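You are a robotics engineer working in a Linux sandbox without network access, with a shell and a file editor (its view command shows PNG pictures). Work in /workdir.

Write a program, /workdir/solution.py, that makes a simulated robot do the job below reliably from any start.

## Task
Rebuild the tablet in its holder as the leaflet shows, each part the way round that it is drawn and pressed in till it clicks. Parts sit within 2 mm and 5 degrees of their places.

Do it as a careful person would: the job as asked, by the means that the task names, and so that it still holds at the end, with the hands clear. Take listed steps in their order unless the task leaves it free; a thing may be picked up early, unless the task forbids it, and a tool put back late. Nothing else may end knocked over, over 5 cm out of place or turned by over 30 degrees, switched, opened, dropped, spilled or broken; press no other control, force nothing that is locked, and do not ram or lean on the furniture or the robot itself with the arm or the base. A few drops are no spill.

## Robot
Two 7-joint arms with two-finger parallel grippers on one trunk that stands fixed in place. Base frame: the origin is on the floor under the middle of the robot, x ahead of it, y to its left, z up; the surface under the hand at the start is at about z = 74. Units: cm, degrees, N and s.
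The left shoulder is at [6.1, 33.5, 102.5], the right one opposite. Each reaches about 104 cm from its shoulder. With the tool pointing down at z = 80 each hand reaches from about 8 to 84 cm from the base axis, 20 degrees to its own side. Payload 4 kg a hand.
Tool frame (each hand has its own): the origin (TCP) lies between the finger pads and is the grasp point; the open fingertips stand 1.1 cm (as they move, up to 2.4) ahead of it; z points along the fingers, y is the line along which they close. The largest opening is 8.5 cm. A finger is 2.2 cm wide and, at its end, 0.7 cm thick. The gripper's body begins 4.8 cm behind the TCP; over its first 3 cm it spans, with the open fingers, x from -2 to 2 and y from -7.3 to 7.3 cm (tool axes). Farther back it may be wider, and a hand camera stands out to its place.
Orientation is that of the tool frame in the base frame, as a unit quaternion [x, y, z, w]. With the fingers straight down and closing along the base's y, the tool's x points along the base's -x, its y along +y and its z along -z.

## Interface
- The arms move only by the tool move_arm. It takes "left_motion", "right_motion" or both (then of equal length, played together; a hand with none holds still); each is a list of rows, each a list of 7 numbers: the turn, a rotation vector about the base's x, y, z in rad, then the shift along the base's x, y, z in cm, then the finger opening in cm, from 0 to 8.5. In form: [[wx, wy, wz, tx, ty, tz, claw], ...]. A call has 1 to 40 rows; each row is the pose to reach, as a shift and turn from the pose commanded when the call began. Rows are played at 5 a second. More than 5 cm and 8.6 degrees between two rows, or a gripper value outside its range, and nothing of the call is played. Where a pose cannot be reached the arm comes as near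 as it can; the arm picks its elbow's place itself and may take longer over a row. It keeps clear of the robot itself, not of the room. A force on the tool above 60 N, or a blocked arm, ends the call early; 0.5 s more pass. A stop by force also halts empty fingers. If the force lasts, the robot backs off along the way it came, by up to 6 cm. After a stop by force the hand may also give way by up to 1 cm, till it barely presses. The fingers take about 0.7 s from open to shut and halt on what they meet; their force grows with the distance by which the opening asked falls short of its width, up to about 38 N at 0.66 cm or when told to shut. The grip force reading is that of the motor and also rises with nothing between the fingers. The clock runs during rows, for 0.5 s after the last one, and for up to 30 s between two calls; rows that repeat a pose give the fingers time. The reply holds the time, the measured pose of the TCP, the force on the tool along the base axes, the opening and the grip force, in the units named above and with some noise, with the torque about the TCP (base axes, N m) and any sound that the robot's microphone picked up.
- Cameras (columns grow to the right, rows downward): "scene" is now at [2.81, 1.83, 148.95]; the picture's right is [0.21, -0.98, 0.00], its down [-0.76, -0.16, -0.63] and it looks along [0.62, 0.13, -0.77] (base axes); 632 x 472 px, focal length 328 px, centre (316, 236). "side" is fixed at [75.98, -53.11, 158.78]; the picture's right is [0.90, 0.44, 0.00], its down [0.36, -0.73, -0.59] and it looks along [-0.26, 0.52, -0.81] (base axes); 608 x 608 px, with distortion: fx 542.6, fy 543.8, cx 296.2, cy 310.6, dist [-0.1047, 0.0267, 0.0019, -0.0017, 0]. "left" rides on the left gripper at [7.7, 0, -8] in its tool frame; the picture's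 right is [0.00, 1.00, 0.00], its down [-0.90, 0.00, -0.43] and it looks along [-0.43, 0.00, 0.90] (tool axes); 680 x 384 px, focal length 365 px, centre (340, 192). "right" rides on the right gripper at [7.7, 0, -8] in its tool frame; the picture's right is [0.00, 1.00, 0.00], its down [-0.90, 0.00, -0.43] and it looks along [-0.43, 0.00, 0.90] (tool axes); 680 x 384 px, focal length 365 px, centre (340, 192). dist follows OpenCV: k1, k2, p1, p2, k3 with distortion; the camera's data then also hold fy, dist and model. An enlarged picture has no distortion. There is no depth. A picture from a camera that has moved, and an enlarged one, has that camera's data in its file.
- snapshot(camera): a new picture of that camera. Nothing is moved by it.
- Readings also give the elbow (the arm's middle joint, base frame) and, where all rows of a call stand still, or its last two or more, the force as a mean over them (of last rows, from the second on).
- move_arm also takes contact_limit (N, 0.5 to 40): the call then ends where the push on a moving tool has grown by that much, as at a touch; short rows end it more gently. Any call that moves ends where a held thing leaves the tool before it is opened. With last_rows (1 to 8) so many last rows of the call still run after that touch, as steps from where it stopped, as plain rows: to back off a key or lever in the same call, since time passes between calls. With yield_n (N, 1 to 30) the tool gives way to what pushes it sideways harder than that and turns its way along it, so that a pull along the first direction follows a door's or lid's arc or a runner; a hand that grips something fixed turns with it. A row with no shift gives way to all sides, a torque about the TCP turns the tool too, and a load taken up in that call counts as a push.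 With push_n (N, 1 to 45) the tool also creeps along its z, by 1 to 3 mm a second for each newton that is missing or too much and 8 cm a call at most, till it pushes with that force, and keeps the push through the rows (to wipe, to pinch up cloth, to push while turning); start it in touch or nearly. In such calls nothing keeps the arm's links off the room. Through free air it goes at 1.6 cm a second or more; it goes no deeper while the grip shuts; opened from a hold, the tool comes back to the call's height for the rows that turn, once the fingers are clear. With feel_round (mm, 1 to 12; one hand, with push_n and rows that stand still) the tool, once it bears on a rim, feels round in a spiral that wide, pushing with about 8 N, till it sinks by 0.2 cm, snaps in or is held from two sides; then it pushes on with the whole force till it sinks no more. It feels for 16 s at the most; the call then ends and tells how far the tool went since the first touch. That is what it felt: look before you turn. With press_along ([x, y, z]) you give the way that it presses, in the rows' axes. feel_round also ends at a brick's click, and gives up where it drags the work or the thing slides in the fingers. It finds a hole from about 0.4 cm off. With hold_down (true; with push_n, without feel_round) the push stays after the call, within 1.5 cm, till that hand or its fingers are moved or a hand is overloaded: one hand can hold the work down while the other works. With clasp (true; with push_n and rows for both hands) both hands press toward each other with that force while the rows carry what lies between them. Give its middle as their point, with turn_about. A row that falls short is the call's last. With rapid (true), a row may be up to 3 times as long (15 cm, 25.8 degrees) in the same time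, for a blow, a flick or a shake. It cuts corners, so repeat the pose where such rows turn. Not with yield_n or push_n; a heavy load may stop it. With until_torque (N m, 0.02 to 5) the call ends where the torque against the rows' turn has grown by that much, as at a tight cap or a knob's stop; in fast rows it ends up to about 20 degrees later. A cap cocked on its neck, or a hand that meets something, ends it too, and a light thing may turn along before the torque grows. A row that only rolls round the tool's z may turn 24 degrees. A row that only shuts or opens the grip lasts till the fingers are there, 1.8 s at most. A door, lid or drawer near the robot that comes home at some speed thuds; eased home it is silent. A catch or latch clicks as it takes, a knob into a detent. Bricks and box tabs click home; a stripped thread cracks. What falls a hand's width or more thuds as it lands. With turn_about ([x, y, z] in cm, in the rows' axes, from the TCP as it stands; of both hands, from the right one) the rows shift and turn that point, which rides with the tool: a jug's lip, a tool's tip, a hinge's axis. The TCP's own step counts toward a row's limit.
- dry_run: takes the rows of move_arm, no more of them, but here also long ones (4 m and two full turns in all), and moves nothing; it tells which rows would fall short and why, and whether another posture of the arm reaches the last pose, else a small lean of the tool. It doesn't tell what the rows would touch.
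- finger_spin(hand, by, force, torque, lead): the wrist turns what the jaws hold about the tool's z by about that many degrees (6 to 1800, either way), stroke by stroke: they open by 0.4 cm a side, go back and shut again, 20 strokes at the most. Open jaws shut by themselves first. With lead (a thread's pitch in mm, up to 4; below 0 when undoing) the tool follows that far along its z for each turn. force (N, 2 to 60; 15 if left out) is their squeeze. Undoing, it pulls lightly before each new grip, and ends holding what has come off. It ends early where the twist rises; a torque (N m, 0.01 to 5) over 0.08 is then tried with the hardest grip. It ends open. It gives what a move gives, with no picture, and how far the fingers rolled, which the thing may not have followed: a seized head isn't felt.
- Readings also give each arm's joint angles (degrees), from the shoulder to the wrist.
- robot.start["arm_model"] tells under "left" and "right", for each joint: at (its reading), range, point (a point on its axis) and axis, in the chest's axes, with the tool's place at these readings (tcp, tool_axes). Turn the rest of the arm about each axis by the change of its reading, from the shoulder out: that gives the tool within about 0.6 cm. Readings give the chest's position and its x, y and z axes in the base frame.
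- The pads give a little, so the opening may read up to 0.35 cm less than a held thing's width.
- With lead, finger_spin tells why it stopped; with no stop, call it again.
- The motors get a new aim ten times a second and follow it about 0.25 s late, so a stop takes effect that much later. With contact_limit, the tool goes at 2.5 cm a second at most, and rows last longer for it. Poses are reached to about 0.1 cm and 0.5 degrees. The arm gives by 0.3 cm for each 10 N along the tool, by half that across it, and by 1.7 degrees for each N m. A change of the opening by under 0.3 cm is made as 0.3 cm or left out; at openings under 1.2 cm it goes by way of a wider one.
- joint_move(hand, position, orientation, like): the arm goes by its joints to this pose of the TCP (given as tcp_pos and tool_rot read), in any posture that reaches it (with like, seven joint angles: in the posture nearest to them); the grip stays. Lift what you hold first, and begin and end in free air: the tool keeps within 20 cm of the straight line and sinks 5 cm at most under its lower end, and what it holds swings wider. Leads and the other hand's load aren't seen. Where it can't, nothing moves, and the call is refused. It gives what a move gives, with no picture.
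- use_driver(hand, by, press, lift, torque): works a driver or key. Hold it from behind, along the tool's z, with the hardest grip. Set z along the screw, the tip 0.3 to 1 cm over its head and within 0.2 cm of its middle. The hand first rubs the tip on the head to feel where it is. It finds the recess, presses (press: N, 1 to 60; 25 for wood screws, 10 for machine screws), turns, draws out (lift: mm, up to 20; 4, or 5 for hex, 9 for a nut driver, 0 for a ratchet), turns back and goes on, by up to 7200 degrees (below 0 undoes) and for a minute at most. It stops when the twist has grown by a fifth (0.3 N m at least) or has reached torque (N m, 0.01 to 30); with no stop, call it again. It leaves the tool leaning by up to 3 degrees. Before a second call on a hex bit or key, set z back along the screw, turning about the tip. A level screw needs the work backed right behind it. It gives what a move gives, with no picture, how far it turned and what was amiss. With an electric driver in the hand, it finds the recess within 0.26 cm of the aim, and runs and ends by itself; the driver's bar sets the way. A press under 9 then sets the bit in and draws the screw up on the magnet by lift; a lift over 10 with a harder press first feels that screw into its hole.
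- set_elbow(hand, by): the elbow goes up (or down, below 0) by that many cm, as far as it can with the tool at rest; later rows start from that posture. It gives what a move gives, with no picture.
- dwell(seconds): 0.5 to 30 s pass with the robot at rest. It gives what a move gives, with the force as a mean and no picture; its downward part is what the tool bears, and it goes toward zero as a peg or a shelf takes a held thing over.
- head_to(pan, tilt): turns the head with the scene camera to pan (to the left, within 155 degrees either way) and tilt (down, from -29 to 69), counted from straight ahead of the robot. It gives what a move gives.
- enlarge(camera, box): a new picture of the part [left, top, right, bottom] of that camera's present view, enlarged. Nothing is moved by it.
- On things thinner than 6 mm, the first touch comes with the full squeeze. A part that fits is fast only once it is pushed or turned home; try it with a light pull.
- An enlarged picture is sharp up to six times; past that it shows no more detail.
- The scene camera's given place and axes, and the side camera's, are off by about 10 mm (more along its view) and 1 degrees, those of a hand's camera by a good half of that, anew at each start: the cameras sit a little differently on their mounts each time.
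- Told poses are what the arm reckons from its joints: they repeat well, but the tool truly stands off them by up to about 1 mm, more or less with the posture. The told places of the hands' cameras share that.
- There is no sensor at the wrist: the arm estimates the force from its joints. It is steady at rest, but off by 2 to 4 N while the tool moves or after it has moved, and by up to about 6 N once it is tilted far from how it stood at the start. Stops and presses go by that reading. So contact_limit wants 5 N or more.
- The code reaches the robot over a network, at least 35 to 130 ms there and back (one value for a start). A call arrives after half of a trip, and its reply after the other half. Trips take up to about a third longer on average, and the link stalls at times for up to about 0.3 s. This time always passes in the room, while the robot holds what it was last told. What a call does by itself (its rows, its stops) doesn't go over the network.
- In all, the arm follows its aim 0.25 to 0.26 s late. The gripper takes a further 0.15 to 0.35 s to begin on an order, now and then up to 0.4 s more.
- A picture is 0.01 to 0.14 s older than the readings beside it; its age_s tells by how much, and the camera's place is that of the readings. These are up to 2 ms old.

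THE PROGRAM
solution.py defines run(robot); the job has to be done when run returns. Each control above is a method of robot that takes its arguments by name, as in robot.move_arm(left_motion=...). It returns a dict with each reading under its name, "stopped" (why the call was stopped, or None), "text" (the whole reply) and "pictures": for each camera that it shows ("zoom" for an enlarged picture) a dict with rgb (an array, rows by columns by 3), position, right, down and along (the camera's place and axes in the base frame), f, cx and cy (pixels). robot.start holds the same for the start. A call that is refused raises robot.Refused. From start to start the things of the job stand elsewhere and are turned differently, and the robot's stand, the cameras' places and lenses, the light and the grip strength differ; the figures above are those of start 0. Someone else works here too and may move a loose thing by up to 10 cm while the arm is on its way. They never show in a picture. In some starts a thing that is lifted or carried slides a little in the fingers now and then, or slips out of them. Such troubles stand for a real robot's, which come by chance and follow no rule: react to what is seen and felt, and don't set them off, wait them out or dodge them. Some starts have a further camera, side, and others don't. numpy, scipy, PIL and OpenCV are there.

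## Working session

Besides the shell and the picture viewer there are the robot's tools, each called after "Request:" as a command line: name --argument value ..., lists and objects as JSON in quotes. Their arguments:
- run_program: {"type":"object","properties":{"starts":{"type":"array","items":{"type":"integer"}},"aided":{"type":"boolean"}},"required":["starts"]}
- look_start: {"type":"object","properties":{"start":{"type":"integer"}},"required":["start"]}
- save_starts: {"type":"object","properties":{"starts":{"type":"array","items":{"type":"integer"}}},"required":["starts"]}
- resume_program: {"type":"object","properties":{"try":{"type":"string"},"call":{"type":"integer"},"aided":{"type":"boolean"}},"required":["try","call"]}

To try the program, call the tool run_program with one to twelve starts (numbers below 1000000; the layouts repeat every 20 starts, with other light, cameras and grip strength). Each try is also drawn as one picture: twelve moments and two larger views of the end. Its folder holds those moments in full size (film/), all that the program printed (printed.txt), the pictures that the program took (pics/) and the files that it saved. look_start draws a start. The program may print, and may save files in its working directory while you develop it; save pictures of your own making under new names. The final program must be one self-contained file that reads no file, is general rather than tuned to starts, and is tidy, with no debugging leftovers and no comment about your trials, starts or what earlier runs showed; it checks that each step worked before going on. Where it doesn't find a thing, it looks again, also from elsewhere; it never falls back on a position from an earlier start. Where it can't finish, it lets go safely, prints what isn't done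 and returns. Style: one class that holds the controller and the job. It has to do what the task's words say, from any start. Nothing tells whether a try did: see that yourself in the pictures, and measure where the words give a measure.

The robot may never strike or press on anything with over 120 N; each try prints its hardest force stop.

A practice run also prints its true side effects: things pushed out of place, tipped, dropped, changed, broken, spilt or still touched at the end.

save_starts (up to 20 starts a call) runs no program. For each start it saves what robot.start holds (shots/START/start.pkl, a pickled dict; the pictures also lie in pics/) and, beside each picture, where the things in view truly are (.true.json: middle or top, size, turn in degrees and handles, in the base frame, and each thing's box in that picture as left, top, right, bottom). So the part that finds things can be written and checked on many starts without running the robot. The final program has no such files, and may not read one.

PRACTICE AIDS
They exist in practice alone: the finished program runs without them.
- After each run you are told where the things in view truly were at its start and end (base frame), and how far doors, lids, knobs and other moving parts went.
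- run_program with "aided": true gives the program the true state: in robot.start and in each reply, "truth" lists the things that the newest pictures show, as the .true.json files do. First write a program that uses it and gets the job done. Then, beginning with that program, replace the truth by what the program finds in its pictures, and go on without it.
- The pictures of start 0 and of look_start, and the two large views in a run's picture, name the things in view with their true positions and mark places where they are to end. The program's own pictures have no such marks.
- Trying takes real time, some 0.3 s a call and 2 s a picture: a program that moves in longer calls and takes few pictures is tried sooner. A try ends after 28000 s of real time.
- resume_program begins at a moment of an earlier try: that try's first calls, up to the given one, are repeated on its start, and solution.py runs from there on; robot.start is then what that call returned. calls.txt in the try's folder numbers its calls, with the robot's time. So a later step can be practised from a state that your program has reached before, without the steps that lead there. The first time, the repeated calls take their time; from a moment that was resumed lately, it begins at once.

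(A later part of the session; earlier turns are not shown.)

```bash
cd /workdir && wc -l src/* dev/* | tail -40
```

```text
     236 src/b_vision.py
      88 src/b_zparts.py
     851 src/c_job.py
    1135 dev/a.png
    2377 dev/b.png
      39 dev/ba.py
      55 dev/base.py
   14619 dev/big.png
       6 dev/build.py
       1 dev/cam0_left.npy
       1 dev/cam0_right.npy
    7468 dev/cover.png
     124 dev/debug.py
       7 dev/ed.py
       3 dev/lg.sh
      21 dev/lib.py
      15 dev/m.py
      14 dev/meas.py
      92 dev/mock.py
      20 dev/p1.py
      10 dev/p_cover.py
      13 dev/resume.sh
      13 dev/sheet.py
      10 dev/show.py
   25137 dev/small.png
   11965 dev/small_side.png
      16 dev/sum.py
      31 dev/t1.py
       9 dev/t2.py
      15 dev/t3.py
      11 dev/t4.py
       4 dev/t5.py
      16 dev/t6.py
   21768 dev/tablet.png
      16 dev/top.py
      15 dev/top2.py
       4 dev/tr.py
      42 dev/v.py
      26 dev/views.py
   86374 total
```

```bash
cd /workdir && cat src/a_models.py src/b_vision.py
```

```text
"""Rebuilds a tablet in its holder with two arms that are guided by their hand cameras.

Lengths are in cm, angles in degrees and poses are 4x4 matrices. A thing's own frame has
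u to the right and v up as the leaflet draws it, and its origin under its middle.
"""
import itertools
from contextlib import suppress
from types import SimpleNamespace as Record

import cv2
import numpy as np
from scipy.optimize import least_squares
from scipy.spatial.transform import Rotation


# ---------------------------------------------------------------- poses

def shift(x=0.0, y=0.0, z=0.0):
    pose = np.eye(4)
    pose[:3, 3] = x, y, z
    return pose


def turn(x=0.0, y=0.0, z=0.0):
    pose = np.eye(4)
    pose[:3, :3] = Rotation.from_rotvec([x, y, z], degrees=True).as_matrix()
    return pose


def from_vector(vector):
    return shift(*vector[:3]) @ turn(*vector[3:])


def to_vector(pose):
    return np.r_[pose[:3, 3], Rotation.from_matrix(pose[:3, :3]).as_rotvec(degrees=True)]


def carry_points(pose, points):
    return np.asarray(points, float) @ pose[:3, :3].T + pose[:3, 3]


def yaw_of(pose):
    return np.degrees(np.arctan2(pose[1, 0], pose[0, 0]))


def tilt_of(pose):
    return np.degrees(np.arccos(np.clip(pose[2, 2], -1, 1)))


def levelled(pose, height=None):
    return shift(*pose[:2, 3], pose[2, 3] if height is None else height) @ turn(z=yaw_of(pose))


inverse, norm = np.linalg.inv, np.linalg.norm


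# ---------------------------------------------------------------- what the things look like

SILVER, GREY, DARK, BLACK = (195, 197, 200), (130, 131, 136), (65, 65, 68), (25, 25, 28)
GOLD, ORANGE, RED, CREAM = (215, 175, 75), (205, 125, 45), (195, 55, 50), (225, 220, 205)
BLUE, NAVY, GREEN, TEAL = (55, 88, 170), (40, 48, 85), (50, 122, 75), (65, 135, 115)


def box(u, v, width, depth, top, colour, corner=0.0, foot=None):
    """A rounded rectangle at the height `top`; with `foot` it has sides that reach down to there."""
    return Record(middle=np.array([u, v]), half=np.array([width, depth]) / 2, top=top,
                  colour=colour, corner=corner, foot=foot)


def disc(u, v, radius, top, colour, foot=None):
    return box(u, v, 2 * radius, 2 * radius, top, colour, radius, foot)


def shield_shapes(width):
    holes = [disc(u * (width / 2 - 0.4), v, 0.06, 0.4, DARK) for u in (-1, 1) for v in (-0.6, 0.6)]
    return [box(0, 0, width, 2.0, 0.4, SILVER, 0.08, 0)] + holes


def camera_shapes(width, body, top, colour):
    return [box(0, 0, width, width, body, colour, 0.1, 0), disc(0, 0, 0.42 * width, top, DARK),
            disc(0, 0, 0.26 * width, top, NAVY), disc(0, 0, 0.105 * width, top, BLACK)]


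# ---------------------------------------------------------------- pictures

def outline(shape, spacing):
    """Points along a shape's edge and their outward normals."""
    points, normals = [], []
    inner = shape.half - shape.corner
    for quarter, sign in enumerate(np.array([(1, 1), (-1, 1), (-1, -1), (1, -1)])):
        axis = quarter % 2
        count = int(round(2 * inner[1 - axis] / spacing))
        normal = np.eye(2)[axis] * sign
        for k in range(count):
            along = inner[1 - axis] * ((2 * k + 1) / count - 1)
            points.append(normal * shape.half + np.eye(2)[1 - axis] * along)
            normals.append(normal)
        count = int(np.ceil(1.5 * shape.corner / spacing))
        for k in range(count):
            angle = np.pi / 2 * (quarter + (k + 0.5) / count)
            normals.append(np.array([np.cos(angle), np.sin(angle)]))
            points.append(inner * sign + shape.corner * normals[-1])
    return shape.middle + np.reshape(points, (-1, 2)), np.reshape(normals, (-1, 2))


def outside(shape, points):
    """How far points lie outside a shape."""
    beyond = abs(points - shape.middle) - shape.half + shape.corner
    return norm(np.maximum(beyond, 0), axis=-1) + np.minimum(beyond.max(-1), 0) - shape.corner


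def edges_of(shapes):
    """Rows of point, normal, whether the edge is a side's foot, and the step in colour across it."""
    rows = []
    for index, shape in enumerate(shapes):
        under = [other for other in shapes[:index] if outside(other, shape.middle) < 0]
        step = np.log(np.add(under[-1].colour, 25) / np.add(shape.colour, 25)) if under else np.zeros(3)
        points, normals = outline(shape, 0.04 + 0.08 * np.sqrt(shape.half.sum()))
        bevel = 0.0 if shape.foot is None else 0.022
        rows += [[*(p - bevel * n), shape.top, *n, 0, 0, *step] for p, n in zip(points, normals)]
        if bevel:
            rows += [[*p, shape.foot + bevel, *n, 0, 1, *step] for p, n in zip(points, normals)]
    return np.array(rows)


def project(view, points):
    local = (np.asarray(points, float) - view.pose[:3, 3]) @ view.pose[:3, :3]
    return view.centre + view.f * local[..., :2] / np.maximum(local[..., 2:], 0.1)


def corners_of(thing, margin):
    return [(*(thing.half + margin) * (u, v), z) for u in (-1, 1) for v in (-1, 1) for z in (thing.foot, thing.height)]


def hide(view, pose, points):
    """Marks the part of a picture that a body covers."""
    cv2.fillConvexPoly(view.clear, cv2.convexHull(project(view, carry_points(pose, points)).astype(np.int32)), 0)


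def sample(image, pixels):
    pixels = (np.clip(pixels, -9, 9999) - 0.5).astype(np.float32)
    return cv2.remap(image, pixels[..., 0], pixels[..., 1], cv2.INTER_LINEAR)


def softened(view, place, size):
    """The picture, blurred by about `size` cm as seen at a place."""
    return cv2.GaussianBlur(view.rgb, (0, 0), max(0.5, size * view.f / norm(place - view.pose[:3, 3])))


def edge_profiles(views, edges, pose, reach):
    """For each edge point in sight: the contrast along a line across it, and how the pose moves it."""
    contrasts, slopes = [np.zeros((0, 41))], [np.zeros((0, 6))]
    for view in views:
        rays = edges[:, :3] - carry_points(inverse(pose), view.pose[:3, 3])
        facing = -np.sum(rays * edges[:, 3:6], 1) / norm(rays, axis=1)
        clear = sample(view.clear, project(view, carry_points(pose, edges[:, :3]))[None])[0] > 0.99
        keep = clear & ((edges[:, 6] == 0) | (facing > 0.2))
        if not keep.any():
            continue
        points, normals, rays = edges[keep, :3], edges[keep, 3:6], rays[keep]
        lines = points[:, None] + normals[:, None] * (np.arange(-21, 22) * reach / 20)[:, None]
        blur = max(0.02, reach / 18)
        colours = sample(softened(view, pose[:3, 3], blur), project(view, carry_points(pose, lines)))
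        steps = (colours[:, 2:] - colours[:, :-2]) / (colours.mean(axis=1, keepdims=True) + 25)
        contrast = norm(steps, axis=2) * max(blur, 0.8 * norm(rays, axis=1).mean() / view.f) / (reach / 10)
        wanted = edges[keep, None, 7:]
        alike = (np.sum(steps * wanted, 2) + 1e-9) / (norm(steps, axis=2) * norm(wanted, axis=2) + 1e-9)
        contrast *= np.clip(1.3 * alike, 0.15, 1)
        seen = normals - np.outer(np.sum(normals * rays, 1) / rays[:, 2], [0, 0, 1])
        contrasts.append(contrast)
        slopes.append(np.c_[seen, np.radians(np.cross(points, seen))])
    return np.vstack(contrasts), np.vstack(slopes)


def guesses(views, edges, pose, reach, angle):
    """The few shifts and turns of a pose, in its own plane, that put its edges on the most contrast."""
    contrast, slopes = edge_profiles(views, edges, pose, reach)
    if len(contrast) < 12:
        return []
    angle = min(angle, 0.7 * reach / max(abs(slopes[:, 5]).max(), 1e-3))
    shifts = np.linspace(-0.8, 0.8, 25) * reach
    grid = np.array(list(itertools.product(shifts, shifts, np.linspace(-angle, angle, 13))))
    index = np.rint(grid @ slopes[:, [0, 1, 5]].T * 20 / reach).astype(int) + 21
    strength = np.pad(contrast / (contrast + 0.06), ((0, 0), (1, 1)), mode="mean")
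    votes, best = strength[np.arange(len(strength)), np.clip(index, 0, 42)].sum(1), []
    enough = 0.8 * votes.max()
    while len(best) < 4 and votes.max() >= enough > 0:
        u, v, yaw = grid[votes.argmax()]
        best.append(pose @ shift(u, v) @ turn(z=yaw))
        votes[np.hypot(grid[:, 0] - u, grid[:, 1] - v) < max(0.1, 0.2 * reach)] = 0
    return best


def refine(views, edges, pose, reach, expected, spread):
    """Pulls a pose onto the nearest edges. Gives it with the share of edge points that then match."""
    spread = np.maximum(spread, 1e-4)
    for span in [reach / 3 ** k for k in range(1, 4) if reach / 3 ** k > 0.15] + [0.12, 0.1]:
        contrast, slopes = edge_profiles(views, edges, pose, span)
        if len(contrast) < 12:
            return pose, 0.0
        offsets, rows, step = np.linspace(-span, span, 41), np.arange(len(contrast)), np.zeros(6)
        peaks = contrast[:, 1:-1] * (contrast[:, 1:-1] >= contrast[:, :-2]) * (contrast[:, 1:-1] > contrast[:, 2:])
        moved = to_vector(inverse(expected) @ pose)
        for width in np.array([0.4, 0.35, 0.3, 0.3, 0.3]) * span:
            near = np.exp(-0.5 * ((offsets[1:-1] - (slopes @ step)[:, None]) / (1.2 * width)) ** 2)
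            best = (peaks * near).argmax(1) + 1
            before, peak, after = (contrast[rows, best + k] for k in (-1, 0, 1))
            between = np.clip((after - before) / (4 * peak - 2 * before - 2 * after + 1e-9), -1, 1)
            found = offsets[best] + between * span / 20
            weight = peak / (peak + 0.06) / (1 + ((found - slopes @ step) / width) ** 2) / (0.5 * span) ** 2
            step = np.linalg.solve(slopes.T * weight @ slopes + np.diag(spread ** -2.0),
                                   slopes.T * weight @ found - moved / spread ** 2)
        pose = pose @ from_vector(step)
    return pose, np.mean((abs(found - slopes @ step) < 0.04) * np.minimum(peak / 0.05, 1))


def fit(views, edges, pose, reach, spread):
    """The pose within `reach` that lays a thing's edges on those in the pictures, and how well (0 to 1).

    `spread` says how uncertain each of the pose's six values is.
    """
    fits = [refine(views, edges, guess, reach, pose, spread)
            for guess in guesses(views, edges, pose, reach, 3 * spread[5])]
    return max(fits, key=lambda entry: entry[1], default=(pose, 0.0))


def at_height(view, pose, height):
    """The pose slid along its line of sight to another height."""
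    ray = pose[:3, 3] - view.pose[:3, 3]
    return shift(*ray * (height - pose[2, 3]) / ray[2]) @ pose


def features(image):
    """Edge directions regardless of sign, and colour regardless of brightness."""
    light = np.log(cv2.GaussianBlur(image, (0, 0), 0.6) + 25)
    gx, gy = (cv2.Sobel(light, cv2.CV_32F, *order, scale=1 / 8) for order in ((1, 0), (0, 1)))
    square = np.sum(gx * gx + gy * gy, 2)
    direction = np.dstack([np.sum(gx * gx - gy * gy, 2), np.sum(2 * gx * gy, 2)]) / (square + 0.01)[..., None]
    colour = np.dstack([light[..., 0] - light[..., 1], light[..., 2] - light[..., :2].mean(2)])
    return cv2.GaussianBlur(direction, (0, 0), 0.8), colour


def floor_grid(half, scale):
    u, v = (np.arange(-round(h * scale), round(h * scale) + 1) / scale for h in half)
    return np.dstack([*np.meshgrid(u, v), np.zeros((len(v), len(u)))])


def drawing(shapes, scale):
    """A thing's picture from above, and the mask of its footprint."""
    grid = floor_grid(shapes[0].half + 4 / scale, scale)[..., :2]
    image, covers = np.full((*grid.shape[:2], 3), GREY, np.float32), []
    for shape in shapes:
        covers.append(outside(shape, grid) * scale)
        image += (np.clip(0.5 - covers[-1], 0, 1)[..., None] * (shape.colour - image)).astype(np.float32)
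    return image, (covers[0] < 2).astype(np.float32), (covers[0] < -1).astype(np.float32)


def search(views, shapes, middle, radius, span=360):
    """The likeliest level poses of a thing within `radius` of `middle`, as (score, pose), best first."""
    size, top = norm(shapes[0].half), shapes[0].top
    scale = min(14.0, 26 / size ** 0.7)
    image, footprint, body = drawing(shapes, scale)
    direction, colour = features(image)
    direction, colour = direction * footprint[..., None], colour * body[..., None]
    grid = floor_grid([radius + size] * 2, scale) + [0, 0, top]
    images = [softened(view, middle, 0.35 / scale) for view in views]

    def match(picture, pattern):
        return cv2.matchTemplate(picture, np.ascontiguousarray(pattern), cv2.TM_CCORR)

    found = []
    for yaw in np.arange(0, min(span, 90), 10 if size < 2.5 else 5):
        frame = shift(*middle) @ turn(z=yaw)
        above, clear = np.zeros(grid.shape, np.float32), np.zeros(grid.shape[:2], np.float32)
        for view, rgb in zip(views, images):
            pixels = project(view, carry_points(frame, grid))
            fresh = (sample(view.clear, pixels) > 0.99) & (clear == 0)
            above[fresh], clear[fresh] = sample(rgb, pixels)[fresh], 1
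        seen_direction, seen_colour = features(above)
        seen_direction *= cv2.erode(clear, np.ones((7, 7)))[..., None]
        for quarter in range(max(1, span // 90)):
            lines, tint, wide, inner = (np.rot90(a, -quarter) for a in (direction, colour, footprint, body))
            energy = match(np.sum(seen_direction ** 2, 2), wide) + 0.1 * np.sum(lines ** 2)
            score = match(seen_direction, lines * (-1) ** quarter) / np.sqrt(energy * np.sum(lines ** 2))
            unlike = match(np.sum(seen_colour ** 2, 2), inner) - 2 * match(seen_colour, tint) + np.sum(tint ** 2)
            score -= 0.8 * np.sqrt(np.maximum(unlike, 0) / inner.sum()) / (1 + norm(tint) / np.sqrt(inner.sum()))
            for _ in range(4):
                _, value, _, spot = cv2.minMaxLoc(score)
                place = (np.array(spot) - (np.array(score.shape[::-1]) - 1) / 2) / scale
                found.append((value, frame @ shift(*place) @ turn(z=90 * quarter)))
                cv2.circle(score, spot, int(shapes[0].half.min() * scale) + 1, -9, -1)
    best = []
    for value, pose in sorted(found, key=lambda entry: -entry[0]):
        if all(norm(pose[:2, 3] - other[:2, 3]) > shapes[0].half.min() for _, other in best):
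            best.append((value, pose))
    return best[:6]


def changes(before, after, height):
    """Where two pictures from about one place differ, as (area, place) on a level at that height."""
    rows, columns = after.clear.shape
    pixels = np.dstack(np.meshgrid(np.arange(2 * columns), np.arange(2 * rows))) / 2 + 0.25
    rays = np.dstack([(pixels - after.centre) / after.f, np.ones(pixels.shape[:2])]) @ after.pose[:3, :3].T
    places = after.pose[:3, 3] + rays * (height - after.pose[2, 3]) / np.minimum(rays[..., 2:], -0.2)
    old, new = (np.log(sample(cv2.GaussianBlur(view.rgb, (0, 0), 0.7), project(view, places)) + 25)
                for view in (before, after))
    clear = sample(before.clear, project(before, places)) * sample(after.clear, pixels) > 0.99
    for channel in range(3):
        exposure = np.polyfit(old[clear, channel][::7], new[clear, channel][::7], 2)
        old[..., channel] = np.polyval(exposure, old[..., channel])
    slack = np.ones((3, 3))
    excess = np.max([cv2.erode(one, slack) - cv2.dilate(other, slack) for one, other in ((old, new), (new, old))], (0, 3))
    changed = cv2.morphologyEx(np.uint8(clear & (excess > 0.08)), cv2.MORPH_OPEN, slack)
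    count, labels = cv2.connectedComponents(cv2.dilate(changed, np.ones((13, 13))))
    cell = (after.pose[2, 3] - height) / after.f / 2
    blobs = [places[(labels == label) & (changed > 0)] for label in range(1, count)]
    return [(len(blob) * cell ** 2, (blob.min(0) + blob.max(0)) / 2) for blob in blobs]
```

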